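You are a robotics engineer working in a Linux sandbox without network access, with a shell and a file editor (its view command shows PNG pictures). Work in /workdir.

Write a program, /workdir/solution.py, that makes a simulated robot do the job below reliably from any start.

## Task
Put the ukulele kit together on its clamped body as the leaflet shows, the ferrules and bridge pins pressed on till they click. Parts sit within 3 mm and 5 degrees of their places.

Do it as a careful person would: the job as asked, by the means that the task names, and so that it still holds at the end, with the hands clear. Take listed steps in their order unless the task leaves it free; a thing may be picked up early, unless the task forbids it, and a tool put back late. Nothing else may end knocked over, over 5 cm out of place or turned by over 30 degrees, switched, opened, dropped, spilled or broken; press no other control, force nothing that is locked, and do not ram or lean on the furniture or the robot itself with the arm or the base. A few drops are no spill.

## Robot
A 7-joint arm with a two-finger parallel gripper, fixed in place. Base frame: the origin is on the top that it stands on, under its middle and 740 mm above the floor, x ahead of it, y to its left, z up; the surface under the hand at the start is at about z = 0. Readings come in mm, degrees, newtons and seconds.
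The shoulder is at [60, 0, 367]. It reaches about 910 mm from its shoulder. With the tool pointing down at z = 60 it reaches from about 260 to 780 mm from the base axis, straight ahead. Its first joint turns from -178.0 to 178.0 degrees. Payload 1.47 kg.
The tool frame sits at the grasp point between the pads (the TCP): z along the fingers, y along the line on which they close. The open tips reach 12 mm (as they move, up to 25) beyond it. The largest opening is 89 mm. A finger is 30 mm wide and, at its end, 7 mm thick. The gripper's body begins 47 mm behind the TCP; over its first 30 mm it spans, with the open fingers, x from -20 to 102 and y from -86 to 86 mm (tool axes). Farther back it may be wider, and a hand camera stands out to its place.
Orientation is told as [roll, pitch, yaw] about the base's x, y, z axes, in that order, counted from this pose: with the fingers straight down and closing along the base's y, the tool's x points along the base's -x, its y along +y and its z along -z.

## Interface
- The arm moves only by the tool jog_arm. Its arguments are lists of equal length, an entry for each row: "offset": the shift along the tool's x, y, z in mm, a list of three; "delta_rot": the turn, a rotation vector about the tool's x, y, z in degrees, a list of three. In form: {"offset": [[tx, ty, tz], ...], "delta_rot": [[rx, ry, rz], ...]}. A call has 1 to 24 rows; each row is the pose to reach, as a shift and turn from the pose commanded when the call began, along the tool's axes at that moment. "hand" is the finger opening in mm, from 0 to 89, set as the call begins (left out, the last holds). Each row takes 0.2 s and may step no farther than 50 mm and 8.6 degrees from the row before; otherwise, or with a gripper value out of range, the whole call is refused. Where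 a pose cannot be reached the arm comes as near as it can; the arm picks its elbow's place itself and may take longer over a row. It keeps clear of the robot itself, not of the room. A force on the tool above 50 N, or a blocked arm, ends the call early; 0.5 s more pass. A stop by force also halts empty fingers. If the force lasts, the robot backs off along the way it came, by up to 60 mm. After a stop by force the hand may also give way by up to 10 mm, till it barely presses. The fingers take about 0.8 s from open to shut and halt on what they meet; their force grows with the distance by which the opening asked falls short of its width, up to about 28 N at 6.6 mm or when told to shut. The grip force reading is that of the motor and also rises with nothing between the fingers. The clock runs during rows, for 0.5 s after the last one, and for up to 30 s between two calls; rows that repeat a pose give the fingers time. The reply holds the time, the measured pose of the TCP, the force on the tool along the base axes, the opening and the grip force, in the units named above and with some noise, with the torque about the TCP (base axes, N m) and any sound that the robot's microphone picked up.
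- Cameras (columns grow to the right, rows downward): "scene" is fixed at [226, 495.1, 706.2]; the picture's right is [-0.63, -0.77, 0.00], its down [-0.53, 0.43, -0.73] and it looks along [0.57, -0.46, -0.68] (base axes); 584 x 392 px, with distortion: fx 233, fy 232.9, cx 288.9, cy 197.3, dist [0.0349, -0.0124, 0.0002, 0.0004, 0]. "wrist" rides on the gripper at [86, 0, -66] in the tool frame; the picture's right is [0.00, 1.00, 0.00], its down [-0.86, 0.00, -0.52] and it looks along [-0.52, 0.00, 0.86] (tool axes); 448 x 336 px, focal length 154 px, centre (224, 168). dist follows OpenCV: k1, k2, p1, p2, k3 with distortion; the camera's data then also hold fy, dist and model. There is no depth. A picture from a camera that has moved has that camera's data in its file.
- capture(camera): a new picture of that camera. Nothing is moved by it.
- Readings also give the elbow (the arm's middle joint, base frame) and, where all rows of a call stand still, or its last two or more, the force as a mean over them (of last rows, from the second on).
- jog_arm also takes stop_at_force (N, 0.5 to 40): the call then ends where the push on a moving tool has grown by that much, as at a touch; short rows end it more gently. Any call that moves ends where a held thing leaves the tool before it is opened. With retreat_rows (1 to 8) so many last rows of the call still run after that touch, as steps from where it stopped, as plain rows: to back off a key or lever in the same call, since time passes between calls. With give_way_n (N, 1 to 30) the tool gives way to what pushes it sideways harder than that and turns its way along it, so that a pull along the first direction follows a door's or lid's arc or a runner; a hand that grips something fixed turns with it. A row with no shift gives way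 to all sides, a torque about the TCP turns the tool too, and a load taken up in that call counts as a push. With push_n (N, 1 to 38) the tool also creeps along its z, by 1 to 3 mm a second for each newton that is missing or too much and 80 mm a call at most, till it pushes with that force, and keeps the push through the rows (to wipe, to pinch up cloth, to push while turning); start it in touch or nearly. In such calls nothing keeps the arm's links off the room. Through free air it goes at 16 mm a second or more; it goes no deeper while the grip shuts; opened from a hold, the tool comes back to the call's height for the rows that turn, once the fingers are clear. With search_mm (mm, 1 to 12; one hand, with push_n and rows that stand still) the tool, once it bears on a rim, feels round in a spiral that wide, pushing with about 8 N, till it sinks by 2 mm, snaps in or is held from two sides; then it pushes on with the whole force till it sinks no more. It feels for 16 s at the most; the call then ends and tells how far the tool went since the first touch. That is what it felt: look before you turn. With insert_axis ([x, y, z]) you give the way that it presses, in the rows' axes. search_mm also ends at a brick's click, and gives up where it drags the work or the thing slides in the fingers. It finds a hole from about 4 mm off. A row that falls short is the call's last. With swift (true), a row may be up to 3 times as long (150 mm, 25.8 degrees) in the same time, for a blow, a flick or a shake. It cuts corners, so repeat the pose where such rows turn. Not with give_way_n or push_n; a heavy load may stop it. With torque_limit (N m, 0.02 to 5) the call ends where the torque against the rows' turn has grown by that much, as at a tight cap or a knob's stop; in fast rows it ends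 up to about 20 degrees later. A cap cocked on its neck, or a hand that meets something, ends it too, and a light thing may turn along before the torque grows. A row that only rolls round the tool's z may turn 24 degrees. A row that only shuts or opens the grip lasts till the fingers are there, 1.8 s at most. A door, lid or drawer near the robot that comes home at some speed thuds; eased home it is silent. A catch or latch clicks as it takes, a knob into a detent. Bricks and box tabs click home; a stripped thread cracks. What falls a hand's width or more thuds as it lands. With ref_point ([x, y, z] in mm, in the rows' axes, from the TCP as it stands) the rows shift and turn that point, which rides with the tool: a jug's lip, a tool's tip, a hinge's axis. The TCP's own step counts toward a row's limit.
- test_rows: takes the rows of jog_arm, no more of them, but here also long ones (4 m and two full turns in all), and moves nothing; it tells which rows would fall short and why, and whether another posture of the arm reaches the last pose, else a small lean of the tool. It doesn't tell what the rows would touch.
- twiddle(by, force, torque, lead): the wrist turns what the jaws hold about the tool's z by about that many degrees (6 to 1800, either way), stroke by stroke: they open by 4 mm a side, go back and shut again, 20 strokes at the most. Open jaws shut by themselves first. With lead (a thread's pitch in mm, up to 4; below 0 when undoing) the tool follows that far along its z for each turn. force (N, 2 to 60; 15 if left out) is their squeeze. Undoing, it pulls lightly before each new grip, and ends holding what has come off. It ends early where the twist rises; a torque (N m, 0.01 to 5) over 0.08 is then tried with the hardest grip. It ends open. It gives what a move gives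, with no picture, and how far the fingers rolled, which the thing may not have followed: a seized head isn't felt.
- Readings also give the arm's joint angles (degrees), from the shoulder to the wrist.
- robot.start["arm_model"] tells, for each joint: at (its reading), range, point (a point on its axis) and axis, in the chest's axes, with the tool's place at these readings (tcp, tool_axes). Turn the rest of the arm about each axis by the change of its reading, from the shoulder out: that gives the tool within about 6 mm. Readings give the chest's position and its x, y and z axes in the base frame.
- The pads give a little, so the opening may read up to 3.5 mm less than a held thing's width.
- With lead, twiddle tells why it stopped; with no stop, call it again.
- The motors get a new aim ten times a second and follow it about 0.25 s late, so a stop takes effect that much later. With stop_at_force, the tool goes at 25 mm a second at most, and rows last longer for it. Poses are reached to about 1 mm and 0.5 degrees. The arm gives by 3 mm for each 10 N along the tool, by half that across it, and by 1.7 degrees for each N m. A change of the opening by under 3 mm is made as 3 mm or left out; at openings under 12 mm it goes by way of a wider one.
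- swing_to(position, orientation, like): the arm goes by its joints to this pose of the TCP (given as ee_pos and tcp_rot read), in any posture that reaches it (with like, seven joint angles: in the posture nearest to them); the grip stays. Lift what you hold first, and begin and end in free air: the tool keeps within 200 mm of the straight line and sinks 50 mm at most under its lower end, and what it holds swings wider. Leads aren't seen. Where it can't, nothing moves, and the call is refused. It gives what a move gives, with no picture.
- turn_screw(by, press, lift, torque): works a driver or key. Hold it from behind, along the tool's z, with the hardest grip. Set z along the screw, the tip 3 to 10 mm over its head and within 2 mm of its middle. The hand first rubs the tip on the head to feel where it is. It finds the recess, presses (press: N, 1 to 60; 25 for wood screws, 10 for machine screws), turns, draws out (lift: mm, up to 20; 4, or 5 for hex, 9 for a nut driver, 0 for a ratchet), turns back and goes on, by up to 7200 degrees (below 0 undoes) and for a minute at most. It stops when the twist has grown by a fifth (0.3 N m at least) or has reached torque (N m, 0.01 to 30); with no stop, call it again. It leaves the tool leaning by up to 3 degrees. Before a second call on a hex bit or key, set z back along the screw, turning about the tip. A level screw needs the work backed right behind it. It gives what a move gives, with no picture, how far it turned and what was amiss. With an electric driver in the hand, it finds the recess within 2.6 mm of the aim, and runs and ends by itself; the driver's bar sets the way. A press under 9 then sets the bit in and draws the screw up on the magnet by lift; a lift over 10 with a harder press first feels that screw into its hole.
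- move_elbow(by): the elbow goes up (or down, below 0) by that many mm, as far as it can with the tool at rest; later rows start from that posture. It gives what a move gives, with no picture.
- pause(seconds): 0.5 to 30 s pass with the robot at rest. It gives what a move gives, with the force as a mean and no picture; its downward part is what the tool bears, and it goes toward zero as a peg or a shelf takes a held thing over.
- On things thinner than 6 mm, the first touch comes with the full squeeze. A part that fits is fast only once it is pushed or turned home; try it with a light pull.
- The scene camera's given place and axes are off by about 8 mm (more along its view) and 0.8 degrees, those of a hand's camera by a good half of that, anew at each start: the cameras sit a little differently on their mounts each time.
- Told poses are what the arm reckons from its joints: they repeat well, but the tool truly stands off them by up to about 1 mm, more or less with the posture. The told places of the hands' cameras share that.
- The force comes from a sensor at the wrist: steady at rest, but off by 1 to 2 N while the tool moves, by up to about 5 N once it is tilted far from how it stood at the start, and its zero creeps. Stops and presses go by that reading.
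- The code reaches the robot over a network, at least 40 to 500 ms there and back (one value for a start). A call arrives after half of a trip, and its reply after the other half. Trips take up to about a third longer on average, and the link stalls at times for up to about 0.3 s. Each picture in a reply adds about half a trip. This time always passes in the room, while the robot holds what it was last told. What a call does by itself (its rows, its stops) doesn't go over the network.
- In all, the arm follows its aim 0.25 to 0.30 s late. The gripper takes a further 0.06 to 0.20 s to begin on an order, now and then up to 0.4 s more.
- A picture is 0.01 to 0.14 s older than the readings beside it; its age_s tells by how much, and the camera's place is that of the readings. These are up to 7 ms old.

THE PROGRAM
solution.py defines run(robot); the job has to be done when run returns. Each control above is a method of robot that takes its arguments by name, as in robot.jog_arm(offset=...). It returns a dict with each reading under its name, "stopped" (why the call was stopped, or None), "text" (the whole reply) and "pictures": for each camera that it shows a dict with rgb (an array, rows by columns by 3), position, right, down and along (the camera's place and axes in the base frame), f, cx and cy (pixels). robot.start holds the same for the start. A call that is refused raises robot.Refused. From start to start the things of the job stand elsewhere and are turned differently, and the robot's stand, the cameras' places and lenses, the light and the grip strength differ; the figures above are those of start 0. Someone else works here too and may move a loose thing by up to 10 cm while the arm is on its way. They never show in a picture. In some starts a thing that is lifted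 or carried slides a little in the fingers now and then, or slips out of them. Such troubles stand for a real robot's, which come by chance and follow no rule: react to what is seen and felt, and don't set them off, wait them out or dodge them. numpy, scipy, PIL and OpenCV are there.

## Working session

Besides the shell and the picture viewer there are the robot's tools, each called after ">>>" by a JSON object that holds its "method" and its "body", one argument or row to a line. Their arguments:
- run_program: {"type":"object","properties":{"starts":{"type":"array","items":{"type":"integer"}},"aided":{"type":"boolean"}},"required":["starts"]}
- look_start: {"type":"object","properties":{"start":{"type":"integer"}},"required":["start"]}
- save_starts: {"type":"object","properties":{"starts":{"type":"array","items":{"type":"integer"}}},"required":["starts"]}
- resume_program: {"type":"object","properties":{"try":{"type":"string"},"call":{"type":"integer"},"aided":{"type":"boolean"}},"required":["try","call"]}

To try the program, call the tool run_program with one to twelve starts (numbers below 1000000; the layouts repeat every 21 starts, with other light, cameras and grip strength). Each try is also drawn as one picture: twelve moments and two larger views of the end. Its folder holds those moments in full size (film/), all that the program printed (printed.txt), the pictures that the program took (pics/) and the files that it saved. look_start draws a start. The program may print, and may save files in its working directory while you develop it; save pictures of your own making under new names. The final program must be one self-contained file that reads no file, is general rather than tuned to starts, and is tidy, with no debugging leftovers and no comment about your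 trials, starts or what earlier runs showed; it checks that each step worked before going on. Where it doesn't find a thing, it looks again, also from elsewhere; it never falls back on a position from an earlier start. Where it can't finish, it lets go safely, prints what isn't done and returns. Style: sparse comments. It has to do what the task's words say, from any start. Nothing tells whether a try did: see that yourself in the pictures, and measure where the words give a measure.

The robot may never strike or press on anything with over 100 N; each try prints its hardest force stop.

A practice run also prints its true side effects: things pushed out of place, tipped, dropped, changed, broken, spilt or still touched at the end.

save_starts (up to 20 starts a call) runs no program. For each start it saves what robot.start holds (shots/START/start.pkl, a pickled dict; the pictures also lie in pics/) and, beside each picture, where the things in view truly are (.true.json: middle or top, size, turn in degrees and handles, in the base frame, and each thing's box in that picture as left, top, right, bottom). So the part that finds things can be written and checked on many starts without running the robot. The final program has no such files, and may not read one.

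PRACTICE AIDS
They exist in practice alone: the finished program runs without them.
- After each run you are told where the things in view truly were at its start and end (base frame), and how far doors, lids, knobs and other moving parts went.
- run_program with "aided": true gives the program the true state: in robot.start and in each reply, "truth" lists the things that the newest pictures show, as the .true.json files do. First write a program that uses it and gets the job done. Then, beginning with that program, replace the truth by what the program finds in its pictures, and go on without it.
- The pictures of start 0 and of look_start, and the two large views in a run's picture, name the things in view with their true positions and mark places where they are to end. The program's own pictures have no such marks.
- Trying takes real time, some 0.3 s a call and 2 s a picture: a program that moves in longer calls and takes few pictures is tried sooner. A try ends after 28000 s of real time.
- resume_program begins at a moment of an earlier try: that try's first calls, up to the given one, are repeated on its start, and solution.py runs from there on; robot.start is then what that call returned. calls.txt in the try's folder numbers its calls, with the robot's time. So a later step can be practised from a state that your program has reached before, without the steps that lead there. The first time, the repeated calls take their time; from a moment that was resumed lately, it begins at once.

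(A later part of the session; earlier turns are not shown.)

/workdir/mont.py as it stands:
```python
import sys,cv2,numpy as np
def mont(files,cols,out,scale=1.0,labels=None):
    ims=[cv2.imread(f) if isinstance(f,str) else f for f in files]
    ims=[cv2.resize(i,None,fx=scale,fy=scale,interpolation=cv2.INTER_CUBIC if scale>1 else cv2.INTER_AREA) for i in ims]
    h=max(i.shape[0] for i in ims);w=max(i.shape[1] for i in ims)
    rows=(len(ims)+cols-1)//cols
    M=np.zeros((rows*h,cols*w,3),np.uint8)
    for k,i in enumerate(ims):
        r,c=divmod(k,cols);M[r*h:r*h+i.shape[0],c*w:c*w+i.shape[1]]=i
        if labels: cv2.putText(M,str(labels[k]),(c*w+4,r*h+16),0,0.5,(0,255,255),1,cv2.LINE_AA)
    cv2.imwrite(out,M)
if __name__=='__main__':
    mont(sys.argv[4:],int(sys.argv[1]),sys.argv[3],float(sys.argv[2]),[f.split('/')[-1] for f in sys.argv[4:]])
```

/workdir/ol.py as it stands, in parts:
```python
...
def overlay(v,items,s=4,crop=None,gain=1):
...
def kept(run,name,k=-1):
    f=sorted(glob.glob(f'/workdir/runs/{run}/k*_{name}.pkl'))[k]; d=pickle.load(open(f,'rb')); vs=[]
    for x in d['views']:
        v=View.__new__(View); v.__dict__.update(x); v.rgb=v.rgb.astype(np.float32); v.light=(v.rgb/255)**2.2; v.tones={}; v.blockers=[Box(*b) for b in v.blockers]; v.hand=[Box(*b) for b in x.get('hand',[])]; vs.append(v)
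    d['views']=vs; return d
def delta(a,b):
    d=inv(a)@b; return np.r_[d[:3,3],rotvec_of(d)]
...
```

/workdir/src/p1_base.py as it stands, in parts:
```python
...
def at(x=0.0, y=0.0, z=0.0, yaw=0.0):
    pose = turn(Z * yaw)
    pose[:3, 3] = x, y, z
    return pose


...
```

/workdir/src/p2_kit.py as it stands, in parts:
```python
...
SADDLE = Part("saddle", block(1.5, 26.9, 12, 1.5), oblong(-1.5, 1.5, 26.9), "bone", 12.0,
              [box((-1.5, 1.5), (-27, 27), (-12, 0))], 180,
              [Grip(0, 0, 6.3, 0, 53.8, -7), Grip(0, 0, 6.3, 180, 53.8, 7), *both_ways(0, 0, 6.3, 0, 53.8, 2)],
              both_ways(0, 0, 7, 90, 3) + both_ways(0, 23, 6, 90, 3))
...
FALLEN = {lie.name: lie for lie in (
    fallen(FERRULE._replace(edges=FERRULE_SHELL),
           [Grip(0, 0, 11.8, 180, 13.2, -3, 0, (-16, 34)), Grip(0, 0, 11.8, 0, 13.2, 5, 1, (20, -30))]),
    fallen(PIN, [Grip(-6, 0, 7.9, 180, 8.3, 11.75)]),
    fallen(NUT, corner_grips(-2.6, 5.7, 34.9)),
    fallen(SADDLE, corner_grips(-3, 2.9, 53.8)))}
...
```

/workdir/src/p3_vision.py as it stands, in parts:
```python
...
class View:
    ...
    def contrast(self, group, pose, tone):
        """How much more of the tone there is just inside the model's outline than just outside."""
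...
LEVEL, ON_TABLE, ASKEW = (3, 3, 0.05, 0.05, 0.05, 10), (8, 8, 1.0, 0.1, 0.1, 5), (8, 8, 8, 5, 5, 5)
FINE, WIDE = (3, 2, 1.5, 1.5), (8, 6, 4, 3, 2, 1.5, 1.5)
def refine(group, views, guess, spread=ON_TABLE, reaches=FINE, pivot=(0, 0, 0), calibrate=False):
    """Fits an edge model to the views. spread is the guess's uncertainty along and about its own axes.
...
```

View /workdir/v/a.png

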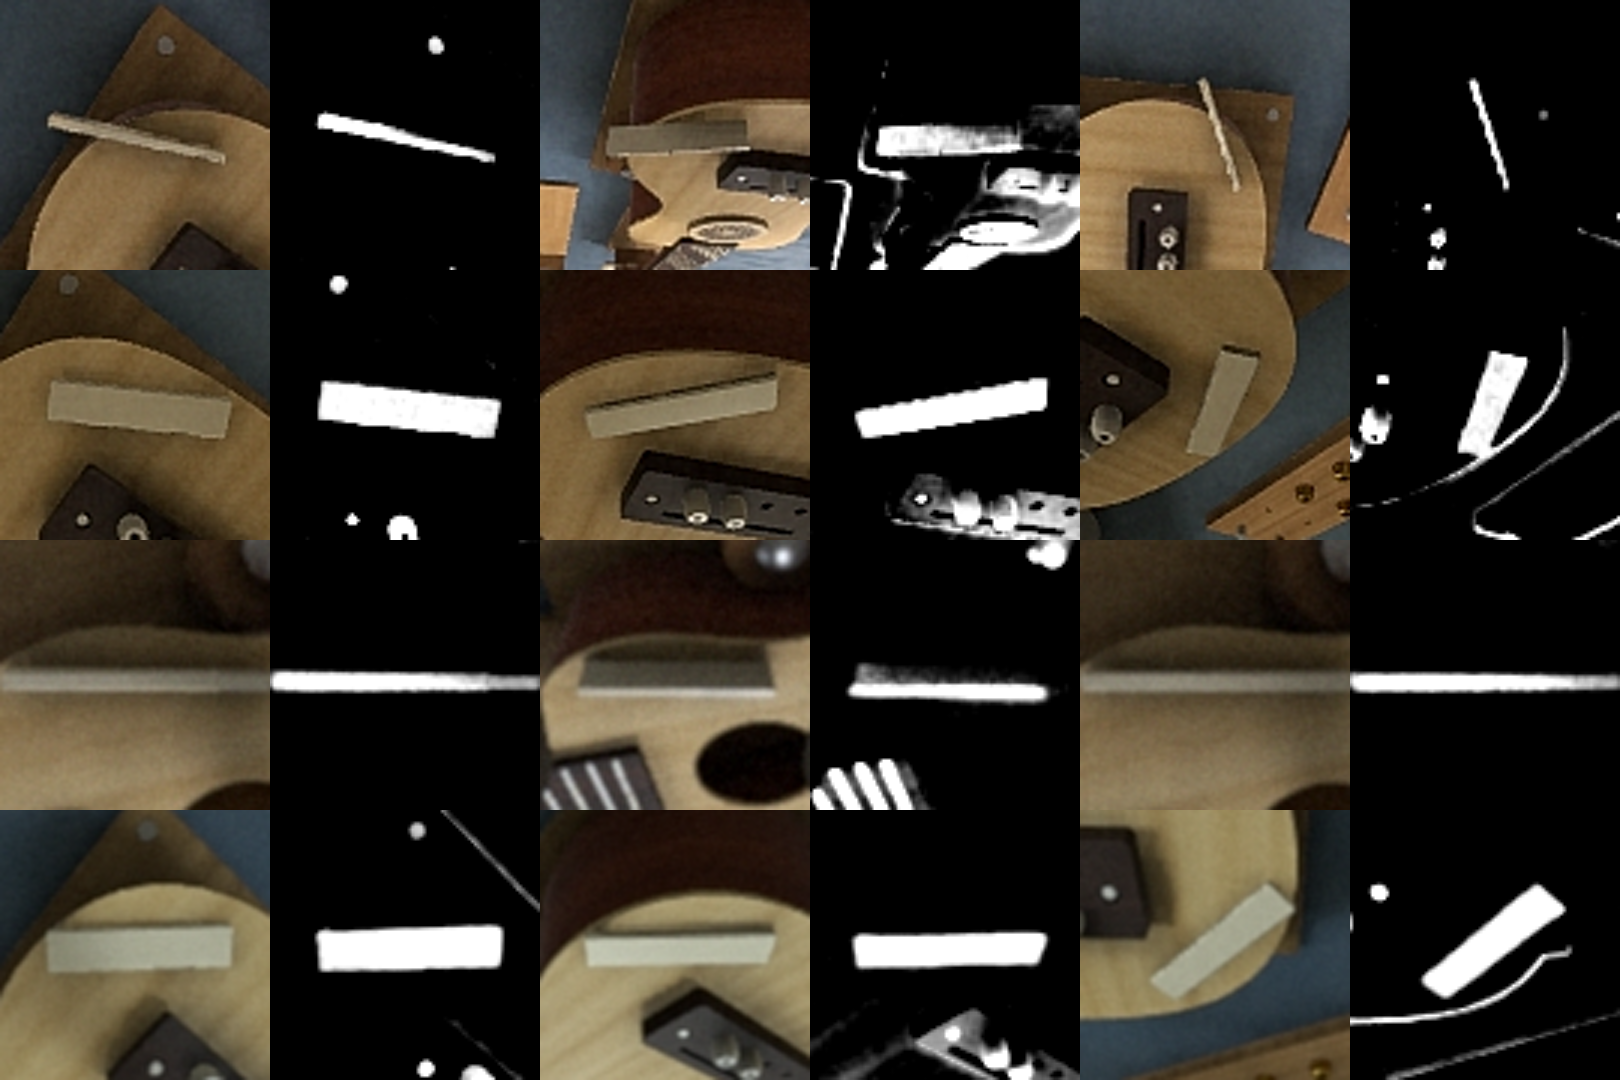

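```bash
cd /workdir && cat > t2.py <<'E'
from ol import *
rows=[]
def show(vs,lie,guess,n=3):
    f=refine(lie.edges,vs,guess,LEVEL,(4,)+FINE)
    print(round(f.share,2),round(f.close,2),f.count,delta(guess,f.pose),[round(v.contrast(lie.edges,f.pose,'bone'),2) for v in vs])
    return np.hstack([overlay(v,[(lie.edges,f.pose)],5,(100,60),1.2) for v in (vs*3)[:n]])
L=FALLEN['saddle']
rows.append(show(kept('038_start12','smallsaddle',0)['views'],L,at(229,-221.5,68.7,74)))
rows.append(show(kept('038_start16','smallsaddle',0)['views'],L,at(218.24,-341.35,68.8,25)))
rows.append(show(kept('038_start16','smallsaddle',0)['views'],L,at(218.24,-341.35,68.8,42)))
for k in (1,2):
    d=kept('038_start11','saddle_src',k); rows.append(show(d['views'],SADDLE,d['item']))
cv2.imwrite('v/a.png',np.vstack(rows))
E
python3 t2.py
```

```text
0.8 0.3 270 [-1.22  2.48  0.02 -0.    0.01 -0.23] [np.float32(0.7), np.float32(0.41), np.float32(0.9)]
0.71 0.22 270 [-0.02  0.02  0.01 -0.   -0.   17.37] [np.float32(0.99), np.float32(0.87), np.float32(0.99)]
0.69 0.17 270 [-0.   -0.    0.01  0.   -0.    0.29] [np.float32(0.99), np.float32(0.88), np.float32(0.99)]
0.64 0.6 180 [-3.76 -0.18  0.   -0.   -0.    0.25] [np.float32(0.62), np.float32(0.46)]
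0.87 0.54 112 [-1.42 -0.31 -0.04  0.   -0.    0.27] [np.float32(-0.53), np.float32(-0.04)]
```

View /workdir/v/a.png

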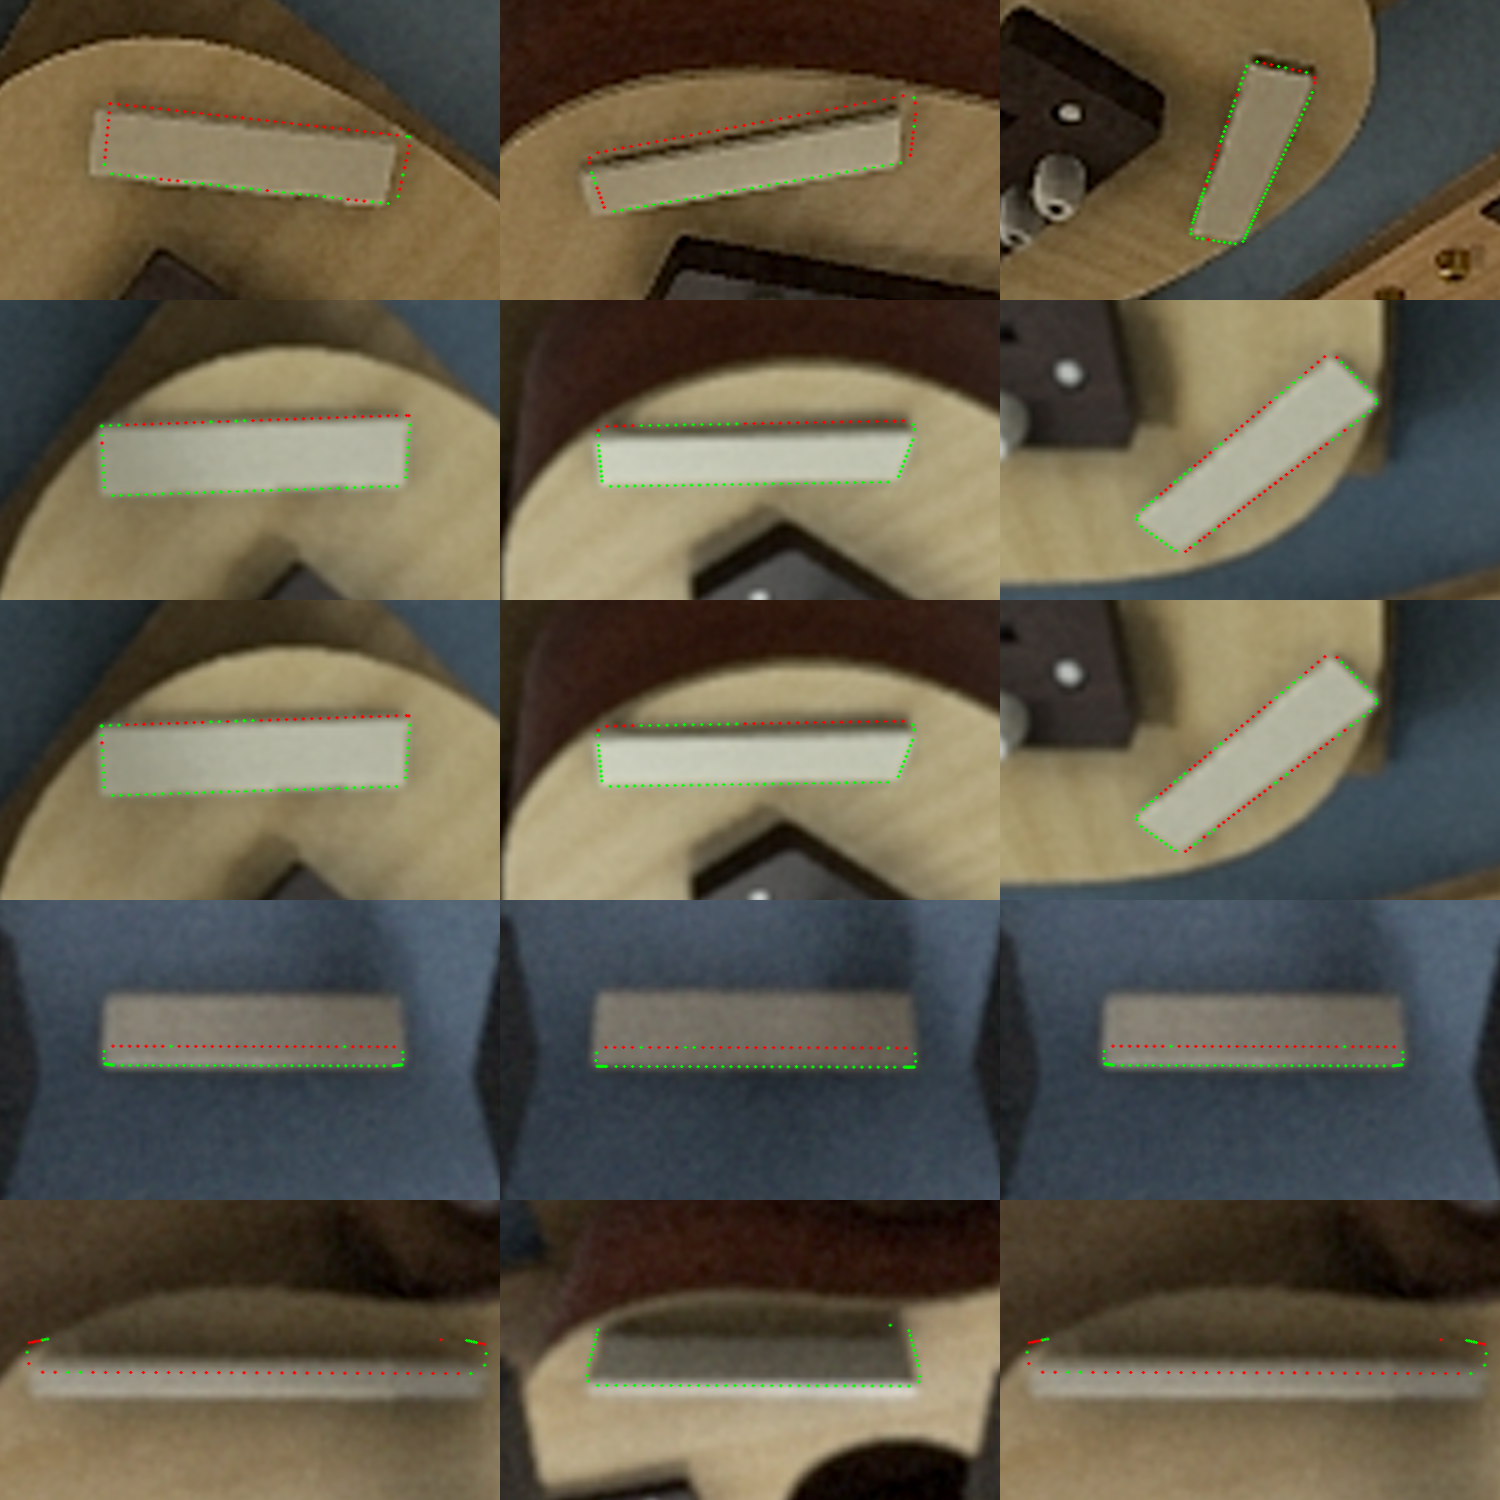

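```bash
cd /workdir; ls; wc -l src/*; cat build.sh; cat src/p5_job.py
```

```text
__pycache__
ba.py
body18.pkl
build.sh
dev_survey.py
dev_tail.py
e1.py
ed.py
exp1.py
exp2.py
exp3.py
exp4.py
exp5.py
exp6.py
exp7.py
exp8.py
f1.py
f2.py
f3.py
jig0.pkl
kin.py
lg.sh
lib0.py
lib1.py
meas.py
mont.py
neck18.pkl
off.py
ol.py
pics
res.pkl
runs
sc.py
shots
solution.py
src
src_old1
src_old2
src_old3
src_old4
src_old5
start0
t1.py
t10.py
t11.py
t12.py
t13.py
t14.py
t15.py
t16.py
t2.py
t3.py
t4.py
t5.py
t6.py
t7.py
t8.py
t9.py
t_hand.py
t_lathe.py
v
vis.py
   172 src/p1_base.py
   320 src/p2_kit.py
    29 src/p2b_steps.py
   272 src/p3_vision.py
   364 src/p4_arm.py
   357 src/p5_job.py
   612 src/p6_job.py
  2126 total
cd /workdir
FILES="src/p1_base.py src/p2_kit.py src/p2b_steps.py src/p3_vision.py src/p4_arm.py src/p5_job.py src/p6_job.py"
if [ "$1" = final ]; then cat $FILES | grep -v '#DEV' > solution.py
else cat $FILES dev_tail.py > solution.py; echo "ONLY = [${1}]" >> solution.py; echo "${2}" >> solution.py; fi
python3 -m py_compile solution.py && wc -l solution.py


# ---------------------------------------------------------------- the bench

# Behind the jig stand the leaflet, leaning back, a mug and the wall.
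LEAFLET_ROOM = [box((-440, 178), (0, 200), (-20, 300), at(0, 175, -66) @ turn(X * -27))]
BACKDROP = [box((370, 520), (280, 430), (-66, 34)), box((-1000, 1000), (430, 600), (-66, 1200))]
SURVEY_SPOTS = [(270, 40), (-120, -50), (-400, -30), (80, -170), (-280, -210), (-560, -90), (420, -120), (0, 130)]


class Bench:
    """Knows where things are, and looks for them."""

    def __init__(self, robot):
        self.robot = robot
        self.arm = Arm(robot)
        self.where = {}
        self.stock = {}
        self.trail = defaultdict(list)
        self.hunches = defaultdict(list)
        self.blanks = []
        self.lifted = set()
        self.fixtures = KEEP_OUT
        self.load = []

    @property
    def body(self):
        return self.pose_of("body")

    def thing(self, name):
        """The part as it lies, and its pose."""
        if name in self.stock:
            part, slot = self.stock[name]
            return part, self.pose_of(HOLDER.name) @ slot
        return self.where[name]

    def pose_of(self, name):
        return self.thing(name)[1]

    def forget(self, name, place):
        self.where.pop(name, None)
        self.stock.pop(name, None)
        self.trail[name].append(place)

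    def known(self, without=None):
        return [name for name in [*self.where, *(self.stock if HOLDER.name in self.where else ())] if name != without]

    def boxes_of(self, name):
        part, pose = self.thing(name)
        return moved(pose, part.boxes)

    def centre_of(self, name):
        part, pose = self.thing(name)
        return apply(pose, middle_of(part))

    def solids(self, without=None):
        return [b for name in self.known(without) for b in self.boxes_of(name)]

    def obstacles(self, without=None):
        unmeasured = "body" in self.where and LEAFLET.name not in self.where
        return self.solids(without) + self.fixtures + (moved(self.body, LEAFLET_ROOM) if unmeasured else [])

    def points(self):
        hand = hand_cloud(self.arm.width)
        return np.r_[hand, cloud(self.load)] if self.load else hand

    def travel(self, goal):
        self.arm.travel(goal, self.obstacles(), self.points())

    def lookalikes(self, name):
        return [b for other in self.known(name) if self.thing(other)[0].name in FALLEN for b in self.boxes_of(other)]

    def screened(self, views, name, margin=0.0):
        """The views, told what may hide the named thing."""
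        halos = grown(self.lookalikes(name), margin) if margin else []
        for view in views:
            load = moved(view.tool, grown(self.load, 2)) if view.hand else []
            view.blockers = view.hand + load + self.solids(name) + halos + OWN_BOXES
        return views

    def visit(self, options, room=10.0):
        """Goes to the cheapest of the (cost, tool pose) options that is clear and within reach."""
        here, boxes, points = self.arm.here(), self.obstacles(), self.points()
        ranked = sorted(((cost + strain(pose) + abs(polar(pose)[3] - here[3]) / 200, k)
                         for k, (cost, pose) in enumerate(options)))
        clear = (options[k][1] for cost, k in ranked if cost < np.inf and clearance(boxes, points, options[k][1]) > room)
        poses = []
        for pose in itertools.islice(clear, 12):
            poses.append(pose)
            if self.try_travel(pose):
                return True
        if poses:
            self.arm.unwind()
        return any(self.try_travel(pose) for pose in poses)

    def try_travel(self, goal):
        try:
            if self.arm.can_follow(self.arm.route(goal, self.obstacles(), self.points())):
                self.travel(goal)
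                return True
        except Unreachable:
            note("  unreachable", polar(goal).round())  #DEV
        return False

    def overlook(self, target, distance, earlier=(), pitch=12):
        """A picture of the target from about that far, and from another side than the earlier ones."""
        options, mount = [], self.arm.mount
        screens = OWN_BOXES + (moved(self.body, BODY.boxes) if "body" in self.where else [])
        around = target + 6 * Z + np.pad(disc(distance / 8, 6), ((0, 0), (0, 1)))
        for yaw, lean in itertools.product(range(0, 360, 20), (25, 12, 0, -15, -30)):
            tool = at(yaw=yaw) @ turn(Y * lean) @ DOWN
            tool[:3, 3] = target - apply(tool @ mount, distance * unit(np.array([0, -0.25, 1])))
            eye = apply(tool, mount[:3, 3])
            alike = sum(np.exp(-np.sum((eye - view.pose[:3, 3]) ** 2) / (0.6 * distance) ** 2) for view in earlier)
            options.append((abs(lean - pitch) / 15 + 6 * hidden_by(screens, eye, around).mean() + 4 * alike, tool))
        return [self.arm.look()] if self.visit(options, min(25, distance / 12)) else []

    def look_round(self, target, distance, count):
        views = []
        for _ in range(count):
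            views += self.overlook(target, distance, views)
        return views

    def find_body(self):
        views = [View(self.robot.start["pictures"]["scene"])]
        for spot in ((330, 0), (300, -350), (300, 350), None):
            for _, pose in candidates(BODY, views, at(350, 0, BODY.lies_at), (500, 850), cell=3, count=3, margin=12):
                fit = refine(BODY.edges, views, pose, (10, 10, 5, 0.5, 0.5, 5))
                if fit.share > 0.7 and fit.count > 100:
                    self.note_body(at(*fit.pose[:2, 3], BODY.lies_at, yaw_of(fit.pose)))
                    return
            if spot:
                views = (self.overlook(np.array([*spot, 0.0]), 480)
                         or [View(self.robot.capture(camera="scene")["pictures"]["scene"])])
        raise Trouble("the ukulele's body was not found")

    def note_body(self, pose):
        self.where["body"] = BODY, pose
        self.fixtures = KEEP_OUT + moved(pose, JIG + BACKDROP)

    def calibrate(self):
        """Measures how the hand camera sits on its mount, from views of the body all round."""
        middle = polar(self.body @ at(40, 0, 125) @ DOWN)
        middle[1] = np.clip(middle[1], 250, 620)
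        rolls = [(50, 0), (115, 25), (180, 0), (180, -25), (245, 25), (310, 0)]
        views = []
        for roll, pitch in rolls[::1 if self.arm.here()[3] < 180 else -1]:
            options = [(k, at(z=rise) @ unpolar([*middle[:3], roll + aside, 0, pitch * share]))
                       for k, (share, rise, aside) in enumerate(itertools.product((1, 0.5), (0, 40), (0, -20, 20)))]
            if self.visit(options, 15):
                views.append(self.arm.look())
        if len(views) < 3:
            raise Trouble("the body could not be seen from enough sides")
        rough = self.body
        for view in self.screened(views, "body"):
            _, guess = candidates(BODY, [view], self.body, (200, 140), count=1)[0]
            fit = refine(BODY.edges, [view], guess, (8, 8, 5, 0.5, 0.5, 3), WIDE)
            if fit.share > 0.7:
                rough = at(*fit.pose[:2, 3], BODY.lies_at, yaw_of(fit.pose))
                break
        fit = refine(BODY.edges, views, rough, (8, 8, 0.6, 0.15, 0.15, 3), (12, 10) + WIDE, calibrate=True)
        if fit.share < 0.7:
            raise Trouble("the hand camera could not be calibrated")
        self.note_body(levelled(fit.pose))
        self.arm.correction = fit.correction
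        note("calibrated", fit.share, delta(np.eye(4), fit.correction), fit.pose[:3, 3], yaw_of(fit.pose))  #DEV

    def find_leaflet(self):
        """Measures where the leaflet stands, since what is dropped may roll up to its foot."""
        views = self.look_round(apply(self.body, (-130, 190, -65)), 330, 2)
        frame = self.body @ at(-130, 215, -BODY.lies_at)
        for _, pose in candidates(LEAFLET, views, frame, (380, 110), cell=4, count=3, margin=20) if views else ():
            facing = at(0, 15, 0, 180 * (pose[:3, 1] @ frame[:3, 1] < 0)) @ at(y=-15)
            fit = refine(LEAFLET.edges, self.screened(views, LEAFLET.name), pose @ facing, (15, 15, 0.5, 0.3, 0.1, 5), (12,) + WIDE)
            note("leaflet", fit.share, fit.count, delta(self.body, fit.pose)); keep("leaflet", views, body=self.body)  #DEV
            if fit.share > 0.8 and fit.count > 60 and gap(fit.pose, frame)[1] < 20:
                self.where[LEAFLET.name] = LEAFLET, fit.pose
                return

    def fit_large(self, part, views, guess, reaches):
        """(lie, fit) of a large part. Once it has been lifted, it may lie face down."""
        lies = [part] + ([FACE_DOWN[part.name]] if part.name in self.lifted & FACE_DOWN.keys() else [])
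        fits = [(lie, measure(lie, views, guess, reaches, middle_of(part))) for lie in lies]
        return max(fits, key=lambda option: option[1].count * (option[1].share - 0.5))

    def spot(self, part, views, centre, half, heights):
        """Looks for a large part in that region of the views. Notes where it is, or a hunch if in doubt."""
        middle, best = middle_of(part), (0, None)
        for height in heights:
            frame = at(*centre[:2], height, yaw_of(self.body))
            look = part._replace(tone="carving") if part is ROSETTE and height > BODY.lies_at else part
            for score, pose in candidates(look, self.screened(views, part.name), frame, half):
                seeing = [v for v in views if v.sees(apply(pose, part.edges["point"])).mean() > 0.4]
                seeing = sorted(seeing, key=lambda v: -np.linalg.norm(v.pose[:3, 3] - pose[:3, 3]))
                if score < 0.25 or not seeing:
                    continue
                for flip, slide in itertools.product((0, 180), (0, -4, 4) if part is FRETBOARD else (0,)):
                    guess = pose @ at(*middle, flip) @ at(*(slide * X - middle))
                    _, fit = self.fit_large(part, seeing if len(heights) > 1 else seeing[-1:], guess, (5, 4) + FINE)
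                    if fit.share > 0.6 and score + fit.share > best[0]:
                        spin = carving_angle(seeing[-1], fit.pose) if part is ROSETTE else 0
                        best = score + fit.share, fit.pose @ at(yaw=spin)
            if best[0] > 1.55:
                break
        note("spot", part.name, best[0] and (round(best[0], 2), best[1][:3, 3], round(yaw_of(best[1])), round(tilt_of(best[1]))))  #DEV
        if best[0] > 1.3:
            self.where[part.name] = part, best[1]
        elif best[0]:
            self.hunches[part.name].append(best)
        return best[0] > 1.3

    def follow_hunch(self, part):
        """Takes a closer look at the latest hunch, unless it has had one."""
        places = [apply(pose, middle_of(part)) for _, pose in self.hunches[part.name]]
        fresh = len(distinct(places, 60)) > len(distinct(places[:-1], 60))
        return fresh and self.look_near(part, places[-1], part.lies_at)

    def survey(self, parts):
        """Looks over the table, from more places while something is missing."""
        views, centre = [], apply(self.body, (-80, 0, 0))
        for count, (x, y) in enumerate(SURVEY_SPOTS):
            views += self.overlook(apply(self.body, (x, y, -65)), 360)
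            if count >= 2:
                parts = [part for part in parts if not self.spot(part, views, centre, (640, 400), [part.lies_at])
                         and not self.follow_hunch(part)]
                if not parts:
                    return True
        return False

    def look_near(self, part, centre, height):
        """Looks for a large part round the centre: at that height first, and then on anything."""
        distance = 230 + length_of(part) / 5
        heights = [height] + [level + depth_of(part) for level in (0, 13, 65.7)]
        views = self.overlook(centre, distance)
        if views and self.spot(part, views, centre, (140, 140), [height]) and tilt_of(self.pose_of(part.name)) < 1:
            return True
        for further in (0, 90):
            views += self.overlook(centre, distance + further, views)
            keep("large" + part.name, views, centre=centre)  #DEV
            if views and self.spot(part, views, centre, (140 + further,) * 2, heights):
                return True
        return False

    def find_large(self, part):
        self.search_for(part)
        if part.name in self.lifted:
            views = self.look_round(self.centre_of(part.name), 120 + length_of(part) / 4, 2)
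            if views:
                lie, fit = self.fit_large(part, self.screened(views, part.name), self.pose_of(part.name), (4,) + FINE)
                note("face", lie is part, fit.share, fit.count, fit.pose[:3, 3], tilt_of(fit.pose)); keep("face" + part.name, views, pose=fit.pose)  #DEV
                if fit.share > 0.6:
                    self.where[part.name] = lie, fit.pose

    def search_for(self, part):
        """Looks for a large part where it was last, and then all over."""
        name, height = part.name, part.lies_at
        self.hunches[name] = []
        if name in self.where:
            self.trail[name].append(self.centre_of(name))
            height = self.pose_of(name)[2, 3]
        if self.trail[name] and self.look_near(part, self.trail[name][-1], height):
            return
        if self.survey([part]) and self.look_near(part, self.centre_of(name), part.lies_at):
            return
        hunches = [(merit - 0.15 * self.blanks_at(apply(pose, middle_of(part)), 40), pose)
                   for merit, pose in self.hunches[name]]
        merit, pose = max(hunches, key=lambda hunch: hunch[0], default=(0, None))
        if merit < 0.9:
            raise Missing(f"the {name} was not found")
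        self.where[name] = part, pose

    def blanks_at(self, place, within):
        return sum(np.linalg.norm(place - blank) < within for blank in self.blanks)

    def sightings(self, name, part, views, centre, half):
        """Free places where something small of the part's tone lies, the clearest and nearest first."""
        boxes, found, levels = self.obstacles(name), [], [0]
        for top in sorted(b.pose[2, 3] + b.half[2] for b in boxes if min(b.half[:2]) > 14):
            if levels[-1] + 2.5 < top < 78:
                levels.append(top)
        self.screened(views, name, 2)
        for level, height in itertools.product(levels, (4, 14) if part is PIN else (4,)):
            score = specks(part.tone, views, at(*centre[:2], level + height), (half, half)) - (height > 4) * 0.05
            rows, columns = np.nonzero((score > 0.1) & (score == cv2.dilate(score, np.ones((7, 7)))))
            places = np.c_[centre[0] - half + 2 * columns, centre[1] - half + 2 * rows, level + 4 + 0 * rows]
            borne = box_distance(boxes, places - 5 * Z) < 1 if level else True
            borne &= np.linalg.norm(places - self.body[:3, 3], axis=1) > 24
            possible = borne & (box_distance(boxes + grown(self.lookalikes(name), 1.5), places) > 1.2)
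            merit = score[rows, columns] - np.linalg.norm(places[:, :2] - centre[:2], axis=1) / 2000
            found += zip(merit[possible], places[possible])
        return distinct([place for _, place in sorted(found, key=lambda f: -f[0])], 6)

    def ways_to_lie(self, part, views, place):
        """Yields (lie, rough pose) for each way that the small part can lie at the place."""
        for slot in IN_HOLDER[part.name] if HOLDER.name in self.where else ():
            pose = self.pose_of(HOLDER.name) @ slot
            if np.hypot(*(pose[:2, 3] - place[:2])) < 6 + length_of(part) / 2:
                yield part, pose
        for lie in [part] + [lies[part.name] for lies in (FALLEN, UPSIDE_DOWN) if part.name in lies]:
            middle, frame = lie.boxes[0].pose[:3, 3] * (1, 1, 0), at(*place[:2], place[2] - 4 + depth_of(lie))
            if length_of(part) > 30:
                lower = at(z=-depth_of(lie) / 2)
                start = inv(lower) @ candidates(lie, views, lower @ frame, (40, 40), 1, 1, 5)[0][1]
                yield from ((lie, start @ at(*middle, yaw) @ at(*-middle)) for yaw in (0, -6, 6))
            else:
                yield from ((lie, frame @ at(yaw=yaw) @ at(*-middle)) for yaw in range(0, lie.symmetry, 20))

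    def make_out(self, name, part, views, place):
        """Fits the small part at the place: (merit, (lie, pose)) of the best way for it to lie."""
        best, others = (0, None), self.lookalikes(name)
        for _ in range(2):
            start = place
            for lie, guess in self.ways_to_lie(part, views, start):
                middle = lie.boxes[0].pose[:3, 3]
                fit = refine(lie.edges, views, guess, LEVEL, (4,) + FINE, middle * (1, 1, 0))
                centre = apply(fit.pose, middle)
                contrasts = np.array([view.contrast(lie.edges, fit.pose, lie.tone) for view in views])
                if (contrasts > 0.18).sum() > 1 and box_distance(others, centre[None])[0] > 2:
                    merit = (fit.share + fit.close + np.nanmean(contrasts)) / 3 - 0.04 * self.blanks_at(centre, 12)
                    if DEV.get("verbose"): note("      ", lie is part, lie is UPSIDE_DOWN.get(part.name), round(yaw_of(fit.pose)), round(merit, 2), round(fit.share, 2), round(fit.close, 2), contrasts)  #DEV
                    if merit > best[0]:
                        best, place = (merit, (lie, levelled(fit.pose))), np.r_[centre[:2], place[2]]
            if not 0.4 < best[0] < 0.72 or np.linalg.norm(place - start) < 1.5:
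                break
        note("make out", place, best[0], best[1] and (best[1][0] is part, best[1][0] is UPSIDE_DOWN.get(part.name), best[1][1][:3, 3], round(yaw_of(best[1][1]))), truth_near(place)); keep("small" + part.name, views, place=start, truth=truth_near(place))  #DEV
        return best

    def places_for(self, name, part):
        """Yields lists of places where the stray part may be: along its trail first, and then all over."""
        trail = distinct([place * (1, 1, 0) for place in self.trail[name][::-1]], 120)[:2]
        spots = sorted((apply(self.body, (x, y, -65)) for x, y in SURVEY_SPOTS), key=lambda s: np.linalg.norm(s - trail[0]))
        if self.trail[name][-1][2] < 21:
            yield [trail[0] + 4 * Z]
        for centre, distance in [*itertools.product(trail, (220, 300)), *itertools.product(spots, (300,))]:
            if DEV.get("short") and not any(centre is t for t in trail): break  #DEV
            views = self.look_round(centre, distance, 2)
            places = self.sightings(name, part, views, centre, 0.8 * distance) if views else []
            note("sightings", centre, np.array(places[:5]).round().tolist()); keep("wide" + name, views, centre=centre, boxes=[tuple(b) for b in self.obstacles(name)])  #DEV
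            yield places[:5]

    def find_small(self, name, part):
        if name in self.where:
            self.forget(name, self.centre_of(name))
        tried, best = [], (0.53, None)
        for count, places in enumerate(self.places_for(name, part)):
            for place in places:
                if best[0] < 0.68 and all(np.linalg.norm(place - other) > 14 for other in tried):
                    tried.append(place)
                    views = self.look_round(place, 140, 3)
                    for near in self.sightings(name, part, views, place, 24)[:3] if views else ():
                        if best[0] < 0.68:
                            best = max(best, self.make_out(name, part, views, near), key=lambda option: option[0])
            if best[0] > 0.68 - 0.05 * count and best[1]:
                break
        if best[1] is None:
            raise Missing(f"the {name} was not found")
        self.where[name] = best[1]
```

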